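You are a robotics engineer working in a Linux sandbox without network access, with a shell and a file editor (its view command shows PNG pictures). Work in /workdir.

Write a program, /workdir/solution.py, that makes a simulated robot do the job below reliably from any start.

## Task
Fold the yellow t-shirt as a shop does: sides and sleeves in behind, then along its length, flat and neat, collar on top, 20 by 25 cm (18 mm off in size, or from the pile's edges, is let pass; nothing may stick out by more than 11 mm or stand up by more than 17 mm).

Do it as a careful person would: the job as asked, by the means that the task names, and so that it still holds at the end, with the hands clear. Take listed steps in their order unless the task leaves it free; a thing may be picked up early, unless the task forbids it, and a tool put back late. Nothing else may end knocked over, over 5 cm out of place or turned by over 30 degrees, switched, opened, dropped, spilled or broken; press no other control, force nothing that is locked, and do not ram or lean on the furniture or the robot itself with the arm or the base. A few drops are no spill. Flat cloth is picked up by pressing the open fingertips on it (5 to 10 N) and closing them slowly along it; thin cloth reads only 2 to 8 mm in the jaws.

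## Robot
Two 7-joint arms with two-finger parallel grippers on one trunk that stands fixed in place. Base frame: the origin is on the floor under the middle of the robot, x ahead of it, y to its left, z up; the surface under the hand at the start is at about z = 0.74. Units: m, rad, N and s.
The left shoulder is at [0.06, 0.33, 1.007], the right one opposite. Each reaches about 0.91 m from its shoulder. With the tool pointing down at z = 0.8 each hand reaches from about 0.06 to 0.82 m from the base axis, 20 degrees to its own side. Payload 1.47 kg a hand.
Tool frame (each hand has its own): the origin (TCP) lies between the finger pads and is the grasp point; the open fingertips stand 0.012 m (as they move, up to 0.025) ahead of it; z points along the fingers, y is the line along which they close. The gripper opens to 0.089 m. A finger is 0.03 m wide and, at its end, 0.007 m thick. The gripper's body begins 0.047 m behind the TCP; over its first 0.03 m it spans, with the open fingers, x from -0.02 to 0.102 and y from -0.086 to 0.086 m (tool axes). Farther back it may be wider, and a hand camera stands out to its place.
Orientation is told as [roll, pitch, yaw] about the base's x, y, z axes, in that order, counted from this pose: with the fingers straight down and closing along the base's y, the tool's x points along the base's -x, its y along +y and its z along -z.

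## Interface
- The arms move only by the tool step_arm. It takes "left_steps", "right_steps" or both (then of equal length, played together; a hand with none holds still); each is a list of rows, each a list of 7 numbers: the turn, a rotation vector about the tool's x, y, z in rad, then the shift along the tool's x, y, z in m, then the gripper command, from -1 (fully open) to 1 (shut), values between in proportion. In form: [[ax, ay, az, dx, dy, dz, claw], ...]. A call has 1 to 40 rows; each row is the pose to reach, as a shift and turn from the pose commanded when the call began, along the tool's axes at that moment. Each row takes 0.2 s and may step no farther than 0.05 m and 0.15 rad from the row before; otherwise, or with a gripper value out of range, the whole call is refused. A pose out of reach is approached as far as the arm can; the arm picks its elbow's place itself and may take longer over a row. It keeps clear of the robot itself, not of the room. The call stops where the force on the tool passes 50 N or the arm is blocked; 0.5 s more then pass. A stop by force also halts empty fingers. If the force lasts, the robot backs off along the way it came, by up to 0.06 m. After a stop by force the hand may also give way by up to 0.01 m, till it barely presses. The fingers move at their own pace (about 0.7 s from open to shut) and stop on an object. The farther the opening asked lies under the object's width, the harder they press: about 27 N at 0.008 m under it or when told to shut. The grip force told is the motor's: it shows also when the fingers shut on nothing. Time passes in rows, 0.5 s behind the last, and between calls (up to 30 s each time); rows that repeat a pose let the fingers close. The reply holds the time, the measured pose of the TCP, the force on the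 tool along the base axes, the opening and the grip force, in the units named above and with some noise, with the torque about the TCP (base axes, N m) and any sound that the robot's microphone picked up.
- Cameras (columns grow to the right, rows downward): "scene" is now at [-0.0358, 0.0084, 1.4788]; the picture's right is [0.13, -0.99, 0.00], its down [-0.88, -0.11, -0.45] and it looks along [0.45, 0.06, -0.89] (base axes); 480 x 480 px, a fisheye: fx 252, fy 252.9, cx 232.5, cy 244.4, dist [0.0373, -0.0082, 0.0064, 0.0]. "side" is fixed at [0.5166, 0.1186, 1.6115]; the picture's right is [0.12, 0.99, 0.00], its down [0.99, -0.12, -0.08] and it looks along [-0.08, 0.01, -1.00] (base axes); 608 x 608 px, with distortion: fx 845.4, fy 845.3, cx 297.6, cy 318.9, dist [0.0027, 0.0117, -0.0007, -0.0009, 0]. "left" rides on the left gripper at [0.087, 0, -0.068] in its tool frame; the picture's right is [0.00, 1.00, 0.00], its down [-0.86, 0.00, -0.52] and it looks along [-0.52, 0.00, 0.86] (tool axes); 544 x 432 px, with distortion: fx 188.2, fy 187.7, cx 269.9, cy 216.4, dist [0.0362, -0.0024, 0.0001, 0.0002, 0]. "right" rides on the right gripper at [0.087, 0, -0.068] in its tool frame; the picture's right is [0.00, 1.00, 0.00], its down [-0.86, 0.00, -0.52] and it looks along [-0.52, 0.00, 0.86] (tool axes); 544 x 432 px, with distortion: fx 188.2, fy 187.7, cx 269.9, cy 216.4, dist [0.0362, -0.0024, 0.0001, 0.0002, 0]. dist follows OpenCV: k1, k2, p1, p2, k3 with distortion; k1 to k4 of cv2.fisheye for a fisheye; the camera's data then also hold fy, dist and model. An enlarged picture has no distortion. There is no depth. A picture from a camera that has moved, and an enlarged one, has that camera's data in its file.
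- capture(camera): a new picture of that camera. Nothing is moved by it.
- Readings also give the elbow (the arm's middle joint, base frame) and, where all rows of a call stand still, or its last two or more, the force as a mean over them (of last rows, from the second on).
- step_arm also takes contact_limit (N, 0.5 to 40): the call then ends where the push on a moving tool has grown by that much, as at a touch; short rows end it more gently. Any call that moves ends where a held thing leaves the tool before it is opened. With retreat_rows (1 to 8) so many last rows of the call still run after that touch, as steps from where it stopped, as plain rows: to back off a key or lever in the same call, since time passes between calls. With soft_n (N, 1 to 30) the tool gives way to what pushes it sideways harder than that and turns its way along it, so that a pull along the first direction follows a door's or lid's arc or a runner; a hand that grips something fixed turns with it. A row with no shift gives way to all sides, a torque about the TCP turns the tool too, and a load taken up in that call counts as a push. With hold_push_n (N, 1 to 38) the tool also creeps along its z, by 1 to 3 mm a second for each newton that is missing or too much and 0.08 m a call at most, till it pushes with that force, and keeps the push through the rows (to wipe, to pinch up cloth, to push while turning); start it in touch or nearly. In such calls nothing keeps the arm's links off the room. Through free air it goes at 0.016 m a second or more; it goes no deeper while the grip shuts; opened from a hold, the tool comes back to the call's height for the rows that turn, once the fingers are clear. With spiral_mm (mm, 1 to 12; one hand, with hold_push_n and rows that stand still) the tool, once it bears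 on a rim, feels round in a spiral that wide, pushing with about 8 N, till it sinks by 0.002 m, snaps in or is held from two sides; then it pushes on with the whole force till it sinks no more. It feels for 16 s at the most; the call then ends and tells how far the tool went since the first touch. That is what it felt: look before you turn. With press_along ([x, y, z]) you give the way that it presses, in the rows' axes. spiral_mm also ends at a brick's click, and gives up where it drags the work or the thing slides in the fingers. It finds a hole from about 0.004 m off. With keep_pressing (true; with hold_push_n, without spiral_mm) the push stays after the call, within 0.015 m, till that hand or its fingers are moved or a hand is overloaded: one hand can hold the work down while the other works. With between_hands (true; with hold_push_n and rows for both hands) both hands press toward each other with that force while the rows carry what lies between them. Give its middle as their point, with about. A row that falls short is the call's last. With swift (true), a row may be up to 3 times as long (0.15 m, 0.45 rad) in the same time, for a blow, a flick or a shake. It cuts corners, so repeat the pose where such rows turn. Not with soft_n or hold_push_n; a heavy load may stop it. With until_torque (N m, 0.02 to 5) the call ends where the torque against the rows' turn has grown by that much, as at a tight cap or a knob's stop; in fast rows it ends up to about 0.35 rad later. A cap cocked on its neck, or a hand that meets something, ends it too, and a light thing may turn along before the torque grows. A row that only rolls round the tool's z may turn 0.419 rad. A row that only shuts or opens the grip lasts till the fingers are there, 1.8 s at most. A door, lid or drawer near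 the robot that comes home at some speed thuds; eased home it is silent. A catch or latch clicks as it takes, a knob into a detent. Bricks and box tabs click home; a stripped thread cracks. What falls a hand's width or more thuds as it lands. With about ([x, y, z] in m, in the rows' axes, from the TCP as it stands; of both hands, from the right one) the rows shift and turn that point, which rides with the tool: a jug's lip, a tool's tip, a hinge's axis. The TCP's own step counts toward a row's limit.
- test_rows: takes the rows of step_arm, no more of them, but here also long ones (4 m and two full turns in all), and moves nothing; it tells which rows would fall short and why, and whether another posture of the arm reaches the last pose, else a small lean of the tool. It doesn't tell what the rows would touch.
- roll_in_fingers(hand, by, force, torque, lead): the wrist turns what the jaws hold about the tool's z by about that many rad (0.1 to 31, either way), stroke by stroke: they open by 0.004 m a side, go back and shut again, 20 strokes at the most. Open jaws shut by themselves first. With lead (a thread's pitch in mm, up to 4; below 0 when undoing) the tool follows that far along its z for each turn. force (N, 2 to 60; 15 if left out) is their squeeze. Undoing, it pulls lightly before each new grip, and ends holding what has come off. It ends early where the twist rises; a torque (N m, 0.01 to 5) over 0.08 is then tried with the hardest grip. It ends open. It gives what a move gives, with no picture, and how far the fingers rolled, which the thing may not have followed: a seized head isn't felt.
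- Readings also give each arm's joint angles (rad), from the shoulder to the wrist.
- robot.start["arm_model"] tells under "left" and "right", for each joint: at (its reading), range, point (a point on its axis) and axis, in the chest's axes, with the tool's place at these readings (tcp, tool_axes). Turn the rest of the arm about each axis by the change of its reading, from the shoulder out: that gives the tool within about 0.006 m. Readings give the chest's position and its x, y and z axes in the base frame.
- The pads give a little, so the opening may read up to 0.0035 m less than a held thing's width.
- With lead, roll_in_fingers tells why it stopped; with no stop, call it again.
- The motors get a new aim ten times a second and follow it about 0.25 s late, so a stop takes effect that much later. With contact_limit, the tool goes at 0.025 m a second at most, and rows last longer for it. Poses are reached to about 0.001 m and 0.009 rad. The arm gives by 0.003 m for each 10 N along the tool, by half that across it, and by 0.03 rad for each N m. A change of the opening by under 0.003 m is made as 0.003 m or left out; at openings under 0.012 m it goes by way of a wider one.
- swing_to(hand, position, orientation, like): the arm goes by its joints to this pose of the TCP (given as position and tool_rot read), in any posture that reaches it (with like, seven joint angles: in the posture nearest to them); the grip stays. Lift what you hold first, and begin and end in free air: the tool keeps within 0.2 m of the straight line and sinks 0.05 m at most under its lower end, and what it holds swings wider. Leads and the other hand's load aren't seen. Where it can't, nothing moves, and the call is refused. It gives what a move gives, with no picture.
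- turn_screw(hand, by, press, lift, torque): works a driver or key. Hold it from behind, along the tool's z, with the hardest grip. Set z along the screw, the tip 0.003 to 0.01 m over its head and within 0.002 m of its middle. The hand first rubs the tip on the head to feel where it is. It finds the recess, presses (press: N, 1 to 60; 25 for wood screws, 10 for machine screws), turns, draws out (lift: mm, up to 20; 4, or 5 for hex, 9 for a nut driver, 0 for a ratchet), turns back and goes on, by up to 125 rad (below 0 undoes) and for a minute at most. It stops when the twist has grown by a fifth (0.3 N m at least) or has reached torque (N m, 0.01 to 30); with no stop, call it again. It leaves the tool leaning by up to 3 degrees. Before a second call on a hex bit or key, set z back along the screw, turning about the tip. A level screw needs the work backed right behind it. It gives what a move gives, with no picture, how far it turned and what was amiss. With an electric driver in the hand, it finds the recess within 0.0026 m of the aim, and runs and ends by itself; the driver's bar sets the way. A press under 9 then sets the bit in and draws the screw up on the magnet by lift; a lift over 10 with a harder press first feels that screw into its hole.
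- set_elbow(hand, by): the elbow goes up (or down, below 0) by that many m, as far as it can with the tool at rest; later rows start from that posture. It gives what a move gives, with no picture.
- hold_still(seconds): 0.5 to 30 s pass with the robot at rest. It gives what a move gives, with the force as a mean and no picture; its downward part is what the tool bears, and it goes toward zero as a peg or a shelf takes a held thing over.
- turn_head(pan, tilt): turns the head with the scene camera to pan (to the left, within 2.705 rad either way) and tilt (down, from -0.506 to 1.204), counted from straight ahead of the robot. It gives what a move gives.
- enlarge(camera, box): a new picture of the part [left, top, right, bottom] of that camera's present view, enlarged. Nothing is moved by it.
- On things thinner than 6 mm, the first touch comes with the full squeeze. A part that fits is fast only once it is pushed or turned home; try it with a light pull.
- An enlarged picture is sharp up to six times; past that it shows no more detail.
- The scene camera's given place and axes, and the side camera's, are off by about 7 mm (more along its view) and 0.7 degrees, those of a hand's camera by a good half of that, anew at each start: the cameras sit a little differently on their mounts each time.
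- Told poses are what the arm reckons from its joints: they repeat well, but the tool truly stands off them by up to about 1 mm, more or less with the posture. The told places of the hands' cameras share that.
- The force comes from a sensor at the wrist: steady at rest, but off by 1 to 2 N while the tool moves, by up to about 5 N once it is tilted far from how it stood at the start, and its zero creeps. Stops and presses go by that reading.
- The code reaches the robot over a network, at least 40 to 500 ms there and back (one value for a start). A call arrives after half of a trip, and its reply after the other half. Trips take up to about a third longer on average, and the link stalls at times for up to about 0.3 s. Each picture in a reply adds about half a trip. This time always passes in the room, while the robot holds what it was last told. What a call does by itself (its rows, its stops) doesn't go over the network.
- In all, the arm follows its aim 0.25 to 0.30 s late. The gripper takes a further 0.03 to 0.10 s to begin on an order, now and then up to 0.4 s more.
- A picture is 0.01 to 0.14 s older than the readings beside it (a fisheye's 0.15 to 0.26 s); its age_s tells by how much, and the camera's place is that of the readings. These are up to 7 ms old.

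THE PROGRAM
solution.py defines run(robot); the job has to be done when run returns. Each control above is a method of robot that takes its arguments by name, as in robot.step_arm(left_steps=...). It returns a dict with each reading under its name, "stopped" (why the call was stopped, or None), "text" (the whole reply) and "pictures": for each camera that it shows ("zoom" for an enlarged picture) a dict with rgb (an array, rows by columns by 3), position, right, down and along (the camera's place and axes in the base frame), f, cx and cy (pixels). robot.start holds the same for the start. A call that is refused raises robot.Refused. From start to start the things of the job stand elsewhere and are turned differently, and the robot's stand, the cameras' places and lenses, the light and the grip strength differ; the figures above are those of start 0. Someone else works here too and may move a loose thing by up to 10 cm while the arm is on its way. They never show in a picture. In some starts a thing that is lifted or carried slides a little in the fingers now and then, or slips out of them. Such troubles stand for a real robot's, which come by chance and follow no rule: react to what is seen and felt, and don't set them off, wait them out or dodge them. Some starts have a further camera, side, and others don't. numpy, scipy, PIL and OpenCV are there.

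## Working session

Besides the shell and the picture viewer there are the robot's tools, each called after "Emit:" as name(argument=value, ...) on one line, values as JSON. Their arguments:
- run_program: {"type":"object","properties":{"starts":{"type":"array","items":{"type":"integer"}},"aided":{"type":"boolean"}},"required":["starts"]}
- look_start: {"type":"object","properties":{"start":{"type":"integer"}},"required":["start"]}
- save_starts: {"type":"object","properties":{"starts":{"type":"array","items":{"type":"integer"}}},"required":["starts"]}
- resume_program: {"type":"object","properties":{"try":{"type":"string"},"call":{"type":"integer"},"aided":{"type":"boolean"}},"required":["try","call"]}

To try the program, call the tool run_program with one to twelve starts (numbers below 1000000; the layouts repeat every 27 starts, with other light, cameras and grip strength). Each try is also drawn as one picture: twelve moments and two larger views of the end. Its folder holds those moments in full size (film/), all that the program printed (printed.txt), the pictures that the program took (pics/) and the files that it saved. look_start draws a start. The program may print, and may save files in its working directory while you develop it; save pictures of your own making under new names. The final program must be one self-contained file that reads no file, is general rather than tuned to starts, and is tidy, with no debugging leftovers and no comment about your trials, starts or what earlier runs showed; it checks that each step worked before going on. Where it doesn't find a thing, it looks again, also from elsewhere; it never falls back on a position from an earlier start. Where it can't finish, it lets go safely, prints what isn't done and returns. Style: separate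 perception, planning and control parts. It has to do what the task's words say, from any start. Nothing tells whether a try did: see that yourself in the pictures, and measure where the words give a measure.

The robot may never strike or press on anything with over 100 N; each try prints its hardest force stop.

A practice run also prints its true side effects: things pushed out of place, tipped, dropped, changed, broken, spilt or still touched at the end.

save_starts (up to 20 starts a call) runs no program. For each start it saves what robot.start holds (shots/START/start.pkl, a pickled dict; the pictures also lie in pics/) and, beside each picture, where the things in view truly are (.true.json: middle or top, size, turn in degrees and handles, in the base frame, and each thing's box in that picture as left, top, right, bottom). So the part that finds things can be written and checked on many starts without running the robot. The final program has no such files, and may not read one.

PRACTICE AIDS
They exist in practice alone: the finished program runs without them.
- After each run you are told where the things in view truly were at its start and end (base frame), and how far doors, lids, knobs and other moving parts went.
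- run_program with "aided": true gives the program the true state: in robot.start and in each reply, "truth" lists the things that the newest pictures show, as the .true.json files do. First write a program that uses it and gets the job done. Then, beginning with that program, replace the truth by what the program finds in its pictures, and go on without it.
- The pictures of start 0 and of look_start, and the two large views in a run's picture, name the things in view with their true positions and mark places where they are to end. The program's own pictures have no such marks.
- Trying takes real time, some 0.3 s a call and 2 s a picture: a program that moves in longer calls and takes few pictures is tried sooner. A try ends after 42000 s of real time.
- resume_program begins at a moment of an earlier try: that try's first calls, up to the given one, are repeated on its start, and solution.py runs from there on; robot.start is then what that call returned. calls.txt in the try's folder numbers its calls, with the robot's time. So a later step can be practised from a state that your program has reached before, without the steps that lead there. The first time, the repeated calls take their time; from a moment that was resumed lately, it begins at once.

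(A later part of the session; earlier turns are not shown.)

View /workdir/dev/t.png

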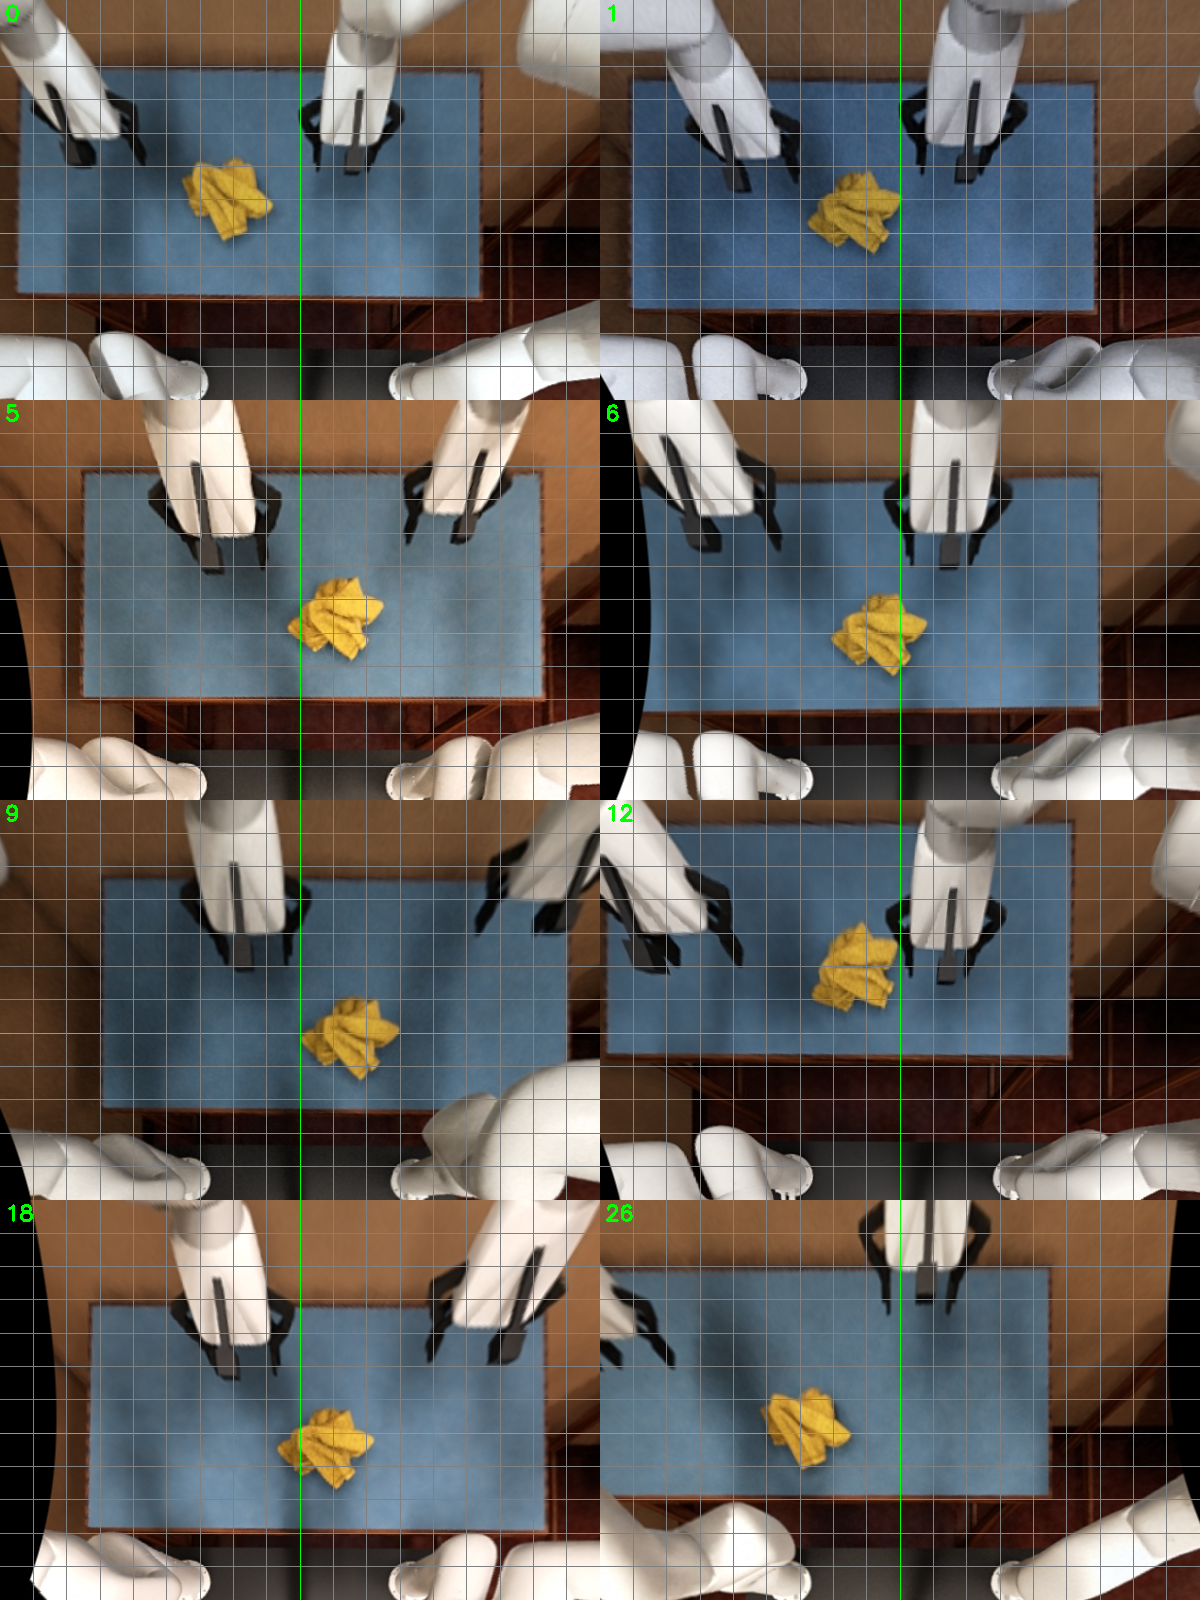

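```bash
cd /workdir; cat > dev/ctl.py <<'E'
import numpy as np, time
from scipy.spatial.transform import Rotation as Rot, Slerp
R0=np.diag([-1.,1.,-1.])
def rpy(r=0,p=0,y=0): return Rot.from_euler('xyz',[r,p,y]).as_matrix()@R0
HANDS=('left','right')
class Ctl:
    def __init__(s,robot):
        s.robot=robot; s.claw={}
        s.take(robot.start)
        for h in HANDS: s.claw[h]=-1. if s.r[h+'_grip_width']>0.08 else (1. if s.r[h+'_grip_width']<0.015 else 1-2*s.r[h+'_grip_width']/0.089)
    def take(s,r):
        if 'left_position' in r: s.r=r
        return r
    def pos(s,h): return np.array(s.r[h+'_position'],float)
    def rot(s,h): return rpy(*s.r[h+'_tool_rot'])
    def force(s,h): return np.array(s.r[h+'_force'],float)
    def width(s,h): return s.r[h+'_grip_width']
    def play(s,paths,**kw):
        """paths: hand -> list of (p,R,claw), one for each row"""
        n=len(next(iter(paths.values())))
        for i in range(0,n,40):
            a={}
            for h,rows in paths.items():
                p0,Q=s.pos(h),s.rot(h)
                a[h+'_steps']=[[*map(float,Rot.from_matrix(Q.T@R).as_rotvec()),*map(float,Q.T@(p-p0)),float(c)] for p,R,c in rows[i:i+40]]
                s.claw[h]=rows[i:i+40][-1][2]
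            r=s.take(s.robot.step_arm(**a,**kw))
            if r['stopped']: print('STOPPED',r['stopped']); break
        return r
    def path(s,ways,step=0.04,turn=0.13,hold=0,**kw):
        """ways: hand -> list of (p,R or None,claw or None) waypoints, equal length"""
        cur={h:(s.pos(h),s.rot(h),s.claw[h]) for h in ways}
        out={h:[] for h in ways}
        for k in range(len(next(iter(ways.values())))):
            nxt={}
            n=1
            for h in ways:
                w=tuple(ways[h][k])+(None,None)
                nxt[h]=(cur[h][0] if w[0] is None else np.array(w[0],float),cur[h][1] if w[1] is None else w[1],cur[h][2] if w[2] is None else w[2])
                n=max(n,np.linalg.norm(nxt[h][0]-cur[h][0])/step,Rot.from_matrix(cur[h][1].T@nxt[h][1]).magnitude()/turn)
            n=int(np.ceil(n))
            for h in ways:
                rv=Rot.from_matrix(cur[h][1].T@nxt[h][1]).as_rotvec()
                for i in range(1,n+1):
                    t=i/n
                    out[h].append((cur[h][0]*(1-t)+nxt[h][0]*t,cur[h][1]@Rot.from_rotvec(rv*t).as_matrix(),cur[h][2]*(1-t)+nxt[h][2]*t))
            cur=nxt
        for h in ways: out[h]+=[out[h][-1]]*hold
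        return s.play(out,**kw)
    def go(s,left=None,right=None,**kw):
        return s.path({h:[w] for h,w in (('left',left),('right',right)) if w is not None},**kw)
    def show(s,tag=''):
        print(tag,'t',s.r['t'],*[f"{h[0]}: p{s.r[h+'_position']} r{s.r[h+'_tool_rot']} F{s.r[h+'_force']} w{s.width(h)}" for h in HANDS],'wall %.0f'%(time.time()-T0))
        if s.r.get('truth'): print('   ',s.r['truth'])
    def cap(s,cam):
        r=s.robot.capture(camera=cam)
        if r.get('truth'): print('   ',r['truth'])
        return r['pictures'][cam]
T0=time.time()
E
cat > solution.py <<'E'
import sys,os
sys.path.insert(0,'/workdir/dev')
from ctl import *
def run(robot):
    print(os.getcwd(), [a for a in dir(robot) if not a.startswith('_')])
    c=Ctl(robot); c.show()
    r=robot.turn_head(pan=0.1,tilt=0.95); print(r['text']); print(list(r['pictures']))
    r=c.go(left=([0.56,0.2,0.88],rpy()),right=([0.45,-0.3,1.0],rpy())); print(r['text']); print(list(r['pictures'])); c.show()
    r=c.go(left=([0.56,0.2,0.775],rpy()),step=0.02); c.show()
    r=c.go(left=(None,None,1.),hold=3); c.show()
    r=c.go(left=([0.55,0.1,1.35],None)); c.show()
    c.cap('scene'); c.cap('side'); c.cap('right'); c.show()
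    r=robot.enlarge(camera='scene',box=[140,60,340,260]); print(r['text'],{k:v if k!='rgb' else v.shape for k,v in r['pictures']['zoom'].items()})
    r=c.go(left=([0.55,0.1,1.45],None)); c.show()
    c.cap('scene')
E
```

```text
(no output)
```

Emit:
run_program(starts=[0], aided=true)

```text
start 0: the program ran to its end; ended at 15 s after 11 calls; force stops 0; side effects: school tee is still touched; picture: runs/003_start0/film.png
truly, at the start (base frame, m): yellow t-shirt middle [0.606, 0.206, 0.766], its own corners (two of the hem, then the upper outer ends) [[0.546, 0.207, 0.746], [0.589, 0.239, 0.742], [0.602, 0.171, 0.741], [0.664, 0.34, 0.747]], the middle of its top edge [0.658, 0.225, 0.742], 20% lying open
truly, at the end (base frame, m): yellow t-shirt middle [0.587, 0.125, 1.111], its own corners (two of the hem, then the upper outer ends) [[0.54, 0.124, 1.19], [0.58, 0.138, 1.139], [0.574, 0.128, 0.995], [0.58, 0.195, 0.906]], the middle of its top edge [0.619, 0.133, 0.991], 12% lying open
orners': [[0.54, 0.124, 1.188], [0.58, 0.139, 1.138], [0.572, 0.128, 0.994], [0.576, 0.202, 0.906]], 'lies_open': 0.11, 'neck': [0.617, 0.138, 0.99]}]
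    [{'name': 'yellow t-shirt', 'centre': [0.588, 0.124, 1.11], 'corners': [[0.606, 0.207, 1.123], [0.471, 0.128, 1.177], [0.577, 0.026, 1.018], [0.67, 0.059, 0.972]], 'top_z': 1.238, 'own_corners': [[0.54, 0.124, 1.189], [0.581, 0.137, 1.138], [0.575, 0.125, 0.994], [0.582, 0.189, 0.904]], 'lies_open': 0.12, 'neck': [0.62, 0.128, 0.99]}]
    [{'name': 'yellow t-shirt', 'centre': [0.588, 0.125, 1.11], 'corners': [[0.606, 0.208, 1.124], [0.471, 0.128, 1.177], [0.577, 0.03, 1.017], [0.668, 0.062, 0.971]], 'top_z': 1.238, 'own_corners': [[0.54, 0.124, 1.189], [0.581, 0.138, 1.138], [0.575, 0.129, 0.994], [0.582, 0.191, 0.904]], 'lies_open': 0.12, 'neck': [0.622, 0.131, 0.99]}]
 t 13.2 l: p[0.5551, 0.1231, 1.2169] r[0.004, 0.0, -0.005] F[0.0, 0.3, -0.9] w0.0144 r: p[0.4502, -0.2992, 0.9996] r[0.0, 0.0, 0.0] F[0.3, -0.1, 0.2] w0.0887 wall 354
    [{'name': 'yellow t-shirt', 'centre': [0.587, 0.127, 1.11], 'corners': [[0.597, 0.211, 1.132], [0.471, 0.127, 1.177], [0.577, 0.033, 1.015], [0.665, 0.067, 0.969]], 'top_z': 1.238, 'own_corners': [[0.54, 0.124, 1.189], [0.58, 0.138, 1.138], [0.573, 0.133, 0.995], [0.578, 0.196, 0.905]], 'lies_open': 0.12, 'neck': [0.621, 0.136, 0.99]}]
1.89 times; it has an f, cx and cy of its own {'position': array([-0.0249,  0.0077,  1.4899]), 'right': array([ 0.0986, -0.9951,  0.    ]), 'down': array([-0.8085, -0.0801, -0.5831]), 'along': array([ 0.5802,  0.0575, -0.8124]), 'f': 475.7, 'cx': 219.5, 'cy': 446.6, 'age_s': 0.166, 'rgb': (480, 480, 3)}
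 t 15.0 l: p[0.5545, 0.1229, 1.2179] r[0.004, -0.002, -0.005] F[0.2, 0.1, -0.8] w0.0144 r: p[0.4503, -0.2992, 0.9996] r[0.0, 0.0, 0.0] F[-0.1, 0.1, 0.3] w0.0887 wall 401
    [{'name': 'yellow t-shirt', 'centre': [0.587, 0.124, 1.111], 'corners': [[0.605, 0.207, 1.124], [0.47, 0.128, 1.178], [0.574, 0.027, 1.019], [0.668, 0.062, 0.972]], 'top_z': 1.239, 'own_corners': [[0.539, 0.124, 1.19], [0.58, 0.138, 1.139], [0.574, 0.126, 0.995], [0.58, 0.192, 0.905]], 'lies_open': 0.12, 'neck': [0.619, 0.13, 0.991]}]
    [{'name': 'yellow t-shirt', 'centre': [0.587, 0.125, 1.111], 'corners': [[0.605, 0.207, 1.125], [0.47, 0.128, 1.178], [0.576, 0.027, 1.018], [0.667, 0.062, 0.972]], 'top_z': 1.239, 'own_corners': [[0.54, 0.124, 1.19], [0.58, 0.138, 1.139], [0.574, 0.127, 0.995], [0.582, 0.193, 0.905]], 'lies_open': 0.12, 'neck': [0.62, 0.131, 0.991]}]
```

```bash
cd /workdir; ls runs/ runs/003_start0 runs/003_start0/*/; cat runs/003_start0/calls.txt; cut -c1-420 runs/003_start0/printed.txt | head -70
```

```text
runs/:
003_start0

runs/003_start0:
calls.txt
film
film.png
pics
printed.txt
solution.py

runs/003_start0/film/:
00_0s.png
01_0s.png
02_7s.png
03_7s.png
04_13s.png
05_13s.png
06_13s.png
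07_13s.png
08_15s.png
09_15s.png
10_15s.png
11_15s.png

runs/003_start0/pics/:
000_left.json
000_left.png
000_right.json
000_right.png
000_scene.json
000_scene.png
000_side.json
000_side.png
008_scene.json
008_scene.png
009_side.json
009_side.png
010_right.json
010_right.png
011_zoom.json
011_zoom.png
013_scene.json
013_scene.png
1 1.2 s turn_head
2 4.1 s step_arm
3 6.7 s step_arm
4 10.0 s step_arm
5 13.2 s step_arm
6 13.3 s capture
7 13.6 s capture
8 13.8 s capture
9 14.0 s enlarge
10 15.0 s step_arm
11 15.1 s capture
/workdir/runs/003_start0 ['Refused', 'start']
 t 0.0 l: p[0.466, 0.3579, 1.003] r[0.0, 0.0, 0.002] F[0.0, 0.0, 0.0] w0.0887 r: p[0.4556, -0.0808, 1.0068] r[0.0, 0.0, 0.0] F[0.0, 0.0, 0.0] w0.0887 wall 0
    [{'name': 'yellow t-shirt', 'centre': [0.606, 0.206, 0.766], 'corners': [[0.654, 0.347, 0.748], [0.479, 0.226, 0.745], [0.558, 0.081, 0.77], [0.725, 0.191, 0.743]], 'top_z': 0.82, 'own_corners': [[0.546, 0.207, 0.746], [0.589, 0.239, 0.742], [0.602, 0.171, 0.741], [0.664, 0.34, 0.747]], 'lies_open': 0.2, 'neck': [0.658, 0.225, 0.742]}]
t: 1.2
left_position: [0.466, 0.3579, 1.003]
left_tool_rot: [0.0, 0.0, 0.002]
left_force: [-0.2, 0.2, -0.2]
left_ft_torque: [-0.03, -0.03, 0.0]
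left_grip_width: 0.0887
left_grip_force: 0.0
left_joint angles: [1.133, -0.499, -1.016, 2.159, -0.438, 1.29, -2.834]
left_elbow: [0.051, 0.4541, 1.2772]
right_position: [0.4556, -0.0809, 1.0068]
right_tool_rot: [0.0, 0.0, 0.0]
right_force: [-0.1, -0.1, 0.1]
right_ft_torque: [0.01, -0.02, 0.01]
right_grip_width: 0.0887
right_grip_force: 0.0
right_joint angles: [0.49, -0.03, 0.072, 1.96, 0.002, 1.211, -2.581]
right_elbow: [0.097, -0.3061, 1.3009]
chest position: [0.0, 0.0002, 1.0069]
chest axes: [[1.0, 0.0, 0.0], [0.0, 1.0, 0.0], [0.0, 0.0, 1.0]]
head pan, tilt: [0.099, 0.948]
[]
t: 4.1
left_position: [0.56, 0.2014, 0.8806]
left_tool_rot: [0.0, 0.0, 0.002]
left_force: [-0.3, 0.0, -0.1]
left_ft_torque: [0.0, -0.05, 0.0]
left_grip_width: 0.0887
left_grip_force: 0.1
left_joint angles: [0.885, 0.314, -0.681, 1.983, 0.246, 0.925, -3.061]
left_elbow: [0.1681, 0.251, 1.2729]
right_position: [0.4505, -0.2999, 0.9996]
right_tool_rot: [0.0, 0.0, 0.0]
right_force: [0.1, 0.1, -0.2]
right_ft_torque: [-0.01, 0.01, 0.0]
right_grip_width: 0.0887
right_grip_force: 0.0
right_joint angles: [0.29, -0.286, -0.192, 2.236, -0.059, 1.187, -3.014]
right_elbow: [0.031, -0.3491, 1.303]
left joints allow a turn about the tool's z of: [0.0, -6.283]
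right joints allow a turn about the tool's z of: [6.283, 0.0]
chest position: [0.0, 0.0002, 1.0069]
chest axes: [[1.0, 0.0, 0.0], [0.0, 1.0, 0.0], [0.0, 0.0, 1.0]]
head pan, tilt: [0.099, 0.948]
[]
 t 4.1 l: p[0.56, 0.2014, 0.8806] r[0.0, 0.0, 0.002] F[-0.3, 0.0, -0.1] w0.0887 r: p[0.4505, -0.2999, 0.9996] r[0.0, 0.0, 0.0] F[0.1, 0.1, -0.2] w0.0887 wall 13
    [{'name': 'yellow t-shirt', 'centre': [0.606, 0.206, 0.766], 'corners': [[0.654, 0.347, 0.748], [0.479, 0.226, 0.745], [0.558, 0.081, 0.77], [0.725, 0.191, 0.743]], 'top_z': 0.82, 'own_corners': [[0.546, 0.207, 0.746], [0.589, 0.239, 0.742], [0.602, 0.171, 0.741], [0.664, 0.34, 0.747]], 'lies_open': 0.2, 'neck': [0.658, 0.225, 0.742]}]
 t 6.7 l: p[0.56, 0.1985, 0.7743] r[0.0, -0.001, 0.002] F[0.0, 0.4, 0.9] w0.0887 r: p[0.4503, -0.2992, 0.9996] r[0.0, 0.0, 0.0] F[0.0, 0.0, 0.1] w0.0887 wall 61
    [{'name': 'yellow t-shirt', 'centre': [0.604, 0.204, 0.763], 'corners': [[0.654, 0.347, 0.748], [0.475, 0.217, 0.746], [0.551, 0.084, 0.764], [0.725, 0.189, 0.744]], 'top_z': 0.817, 'own_corners': [[0.546, 0.207, 0.746], [0.589, 0.24, 0.742], [0.602, 0.171, 0.741], [0.664, 0.339, 0.748]], 'lies_open': 0.21, 'neck': [0.658, 0.224, 0.742]}]
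 t 10.0 l: p[0.5614, 0.1978, 0.7782] r[0.0, -0.01, -0.007] F[-0.8, -0.3, 6.0] w0.0148 r: p[0.4502, -0.2992, 0.9996] r[0.0, 0.0, 0.0] F[0.0, 0.0, -0.1] w0.0887 wall 189
    [{'name': 'yellow t-shirt', 'centre': [0.603, 0.207, 0.761], 'corners': [[0.623, 0.356, 0.745], [0.477, 0.208, 0.742], [0.557, 0.123, 0.777], [0.729, 0.178, 0.742]], 'top_z': 0.814, 'own_corners': [[0.546, 0.199, 0.75], [0.585, 0.236, 0.741], [0.608, 0.188, 0.741], [0.634, 0.351, 0.745]], 'lies_open': 0.19, 'neck': [0.67, 0.224, 0.742]}]
 t 13.2 l: p[0.5551, 0.1231, 1.2169] r[0.004, 0.0, -0.005] F[0.0, 0.3, -0.9] w0.0144 r: p[0.4502, -0.2992, 0.9996] r[0.0, 0.0, 0.0] F[0.3, -0.1, 0.2] w0.0887 wall 327
    [{'name': 'yellow t-shirt', 'centre': [0.587, 0.127, 1.11], 'corners': [[0.597, 0.211, 1.132], [0.471, 0.127, 1.177], [0.577, 0.033, 1.015], [0.665, 0.067, 0.969]], 'top_z': 1.238, 'own_corners': [[0.54, 0.124, 1.189], [0.58, 0.138, 1.138], [0.573, 0.133, 0.995], [0.578, 0.196, 0.905]], 'lies_open': 0.12, 'neck': [0.621, 0.136, 0.99]}]
    [{'name': 'yellow t-shirt', 'centre': [0.587, 0.127, 1.11], 'corners': [[0.605, 0.21, 1.125], [0.471, 0.128, 1.176], [0.577, 0.029, 1.016], [0.664, 0.07, 0.968]], 'top_z': 1.238, 'own_corners': [[0.54, 0.124, 1.188], [0.58, 0.139, 1.138], [0.572, 0.128, 0.994], [0.576, 0.202, 0.906]], 'lies_open': 0.11, 'neck': [0.617, 0.138, 0.99]}]
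    [{'name': 'yellow t-shirt', 'centre': [0.588, 0.124, 1.11], 'corners': [[0.606, 0.207, 1.123], [0.471, 0.128, 1.177], [0.577, 0.026, 1.018], [0.67, 0.059, 0.972]], 'top_z': 1.238, 'own_corners': [[0.54, 0.124, 1.189], [0.581, 0.137, 1.138], [0.575, 0.125, 0.994], [0.582, 0.189, 0.904]], 'lies_open': 0.12, 'neck': [0.62, 0.128, 0.99]}]
    [{'name': 'yellow t-shirt', 'centre': [0.588, 0.125, 1.11], 'corners': [[0.606, 0.208, 1.124], [0.471, 0.128, 1.177], [0.577, 0.03, 1.017], [0.668, 0.062, 0.971]], 'top_z': 1.238, 'own_corners': [[0.54, 0.124, 1.189], [0.581, 0.138, 1.138], [0.575, 0.129, 0.994], [0.582, 0.191, 0.904]], 'lies_open': 0.12, 'neck': [0.622, 0.131, 0.99]}]
 t 13.2 l: p[0.5551, 0.1231, 1.2169] r[0.004, 0.0, -0.005] F[0.0, 0.3, -0.9] w0.0144 r: p[0.4502, -0.2992, 0.9996] r[0.0, 0.0, 0.0] F[0.3, -0.1, 0.2] w0.0887 wall 354
    [{'name': 'yellow t-shirt', 'centre': [0.587, 0.127, 1.11], 'corners': [[0.597, 0.211, 1.132], [0.471, 0.127, 1.177], [0.577, 0.033, 1.015], [0.665, 0.067, 0.969]], 'top_z': 1.238, 'own_corners': [[0.54, 0.124, 1.189], [0.58, 0.138, 1.138], [0.573, 0.133, 0.995], [0.578, 0.196, 0.905]], 'lies_open': 0.12, 'neck': [0.621, 0.136, 0.99]}]
1.89 times; it has an f, cx and cy of its own {'position': array([-0.0249,  0.0077,  1.4899]), 'right': array([ 0.0986, -0.9951,  0.    ]), 'down': array([-0.8085, -0.0801, -0.5831]), 'along': array([ 0.5802,  0.0575, -0.8124]), 'f': 475.7, 'cx': 219.5, 'cy': 446.6, 'age_s': 0.166, 'rgb': (480, 480, 3)}
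 t 15.0 l: p[0.5545, 0.1229, 1.2179] r[0.004, -0.002, -0.005] F[0.2, 0.1, -0.8] w0.0144 r: p[0.4503, -0.2992, 0.9996] r[0.0, 0.0, 0.0] F[-0.1, 0.1, 0.3] w0.0887 wall 401
    [{'name': 'yellow t-shirt', 'centre': [0.587, 0.124, 1.111], 'corners': [[0.605, 0.207, 1.124], [0.47, 0.128, 1.178], [0.574, 0.027, 1.019], [0.668, 0.062, 0.972]], 'top_z': 1.239, 'own_corners': [[0.539, 0.124, 1.19], [0.58, 0.138, 1.139], [0.574, 0.126, 0.995], [0.58, 0.192, 0.905]], 'lies_open': 0.12, 'neck': [0.619, 0.13, 0.991]}]
    [{'name': 'yellow t-shirt', 'centre': [0.587, 0.125, 1.111], 'corners': [[0.605, 0.207, 1.125], [0.47, 0.128, 1.178], [0.576, 0.027, 1.018], [0.667, 0.062, 0.972]], 'top_z': 1.239, 'own_corners': [[0.54, 0.124, 1.19], [0.58, 0.138, 1.139], [0.574, 0.127, 0.995], [0.582, 0.193, 0.905]], 'lies_open': 0.12, 'neck': [0.62, 0.131, 0.991]}]
```

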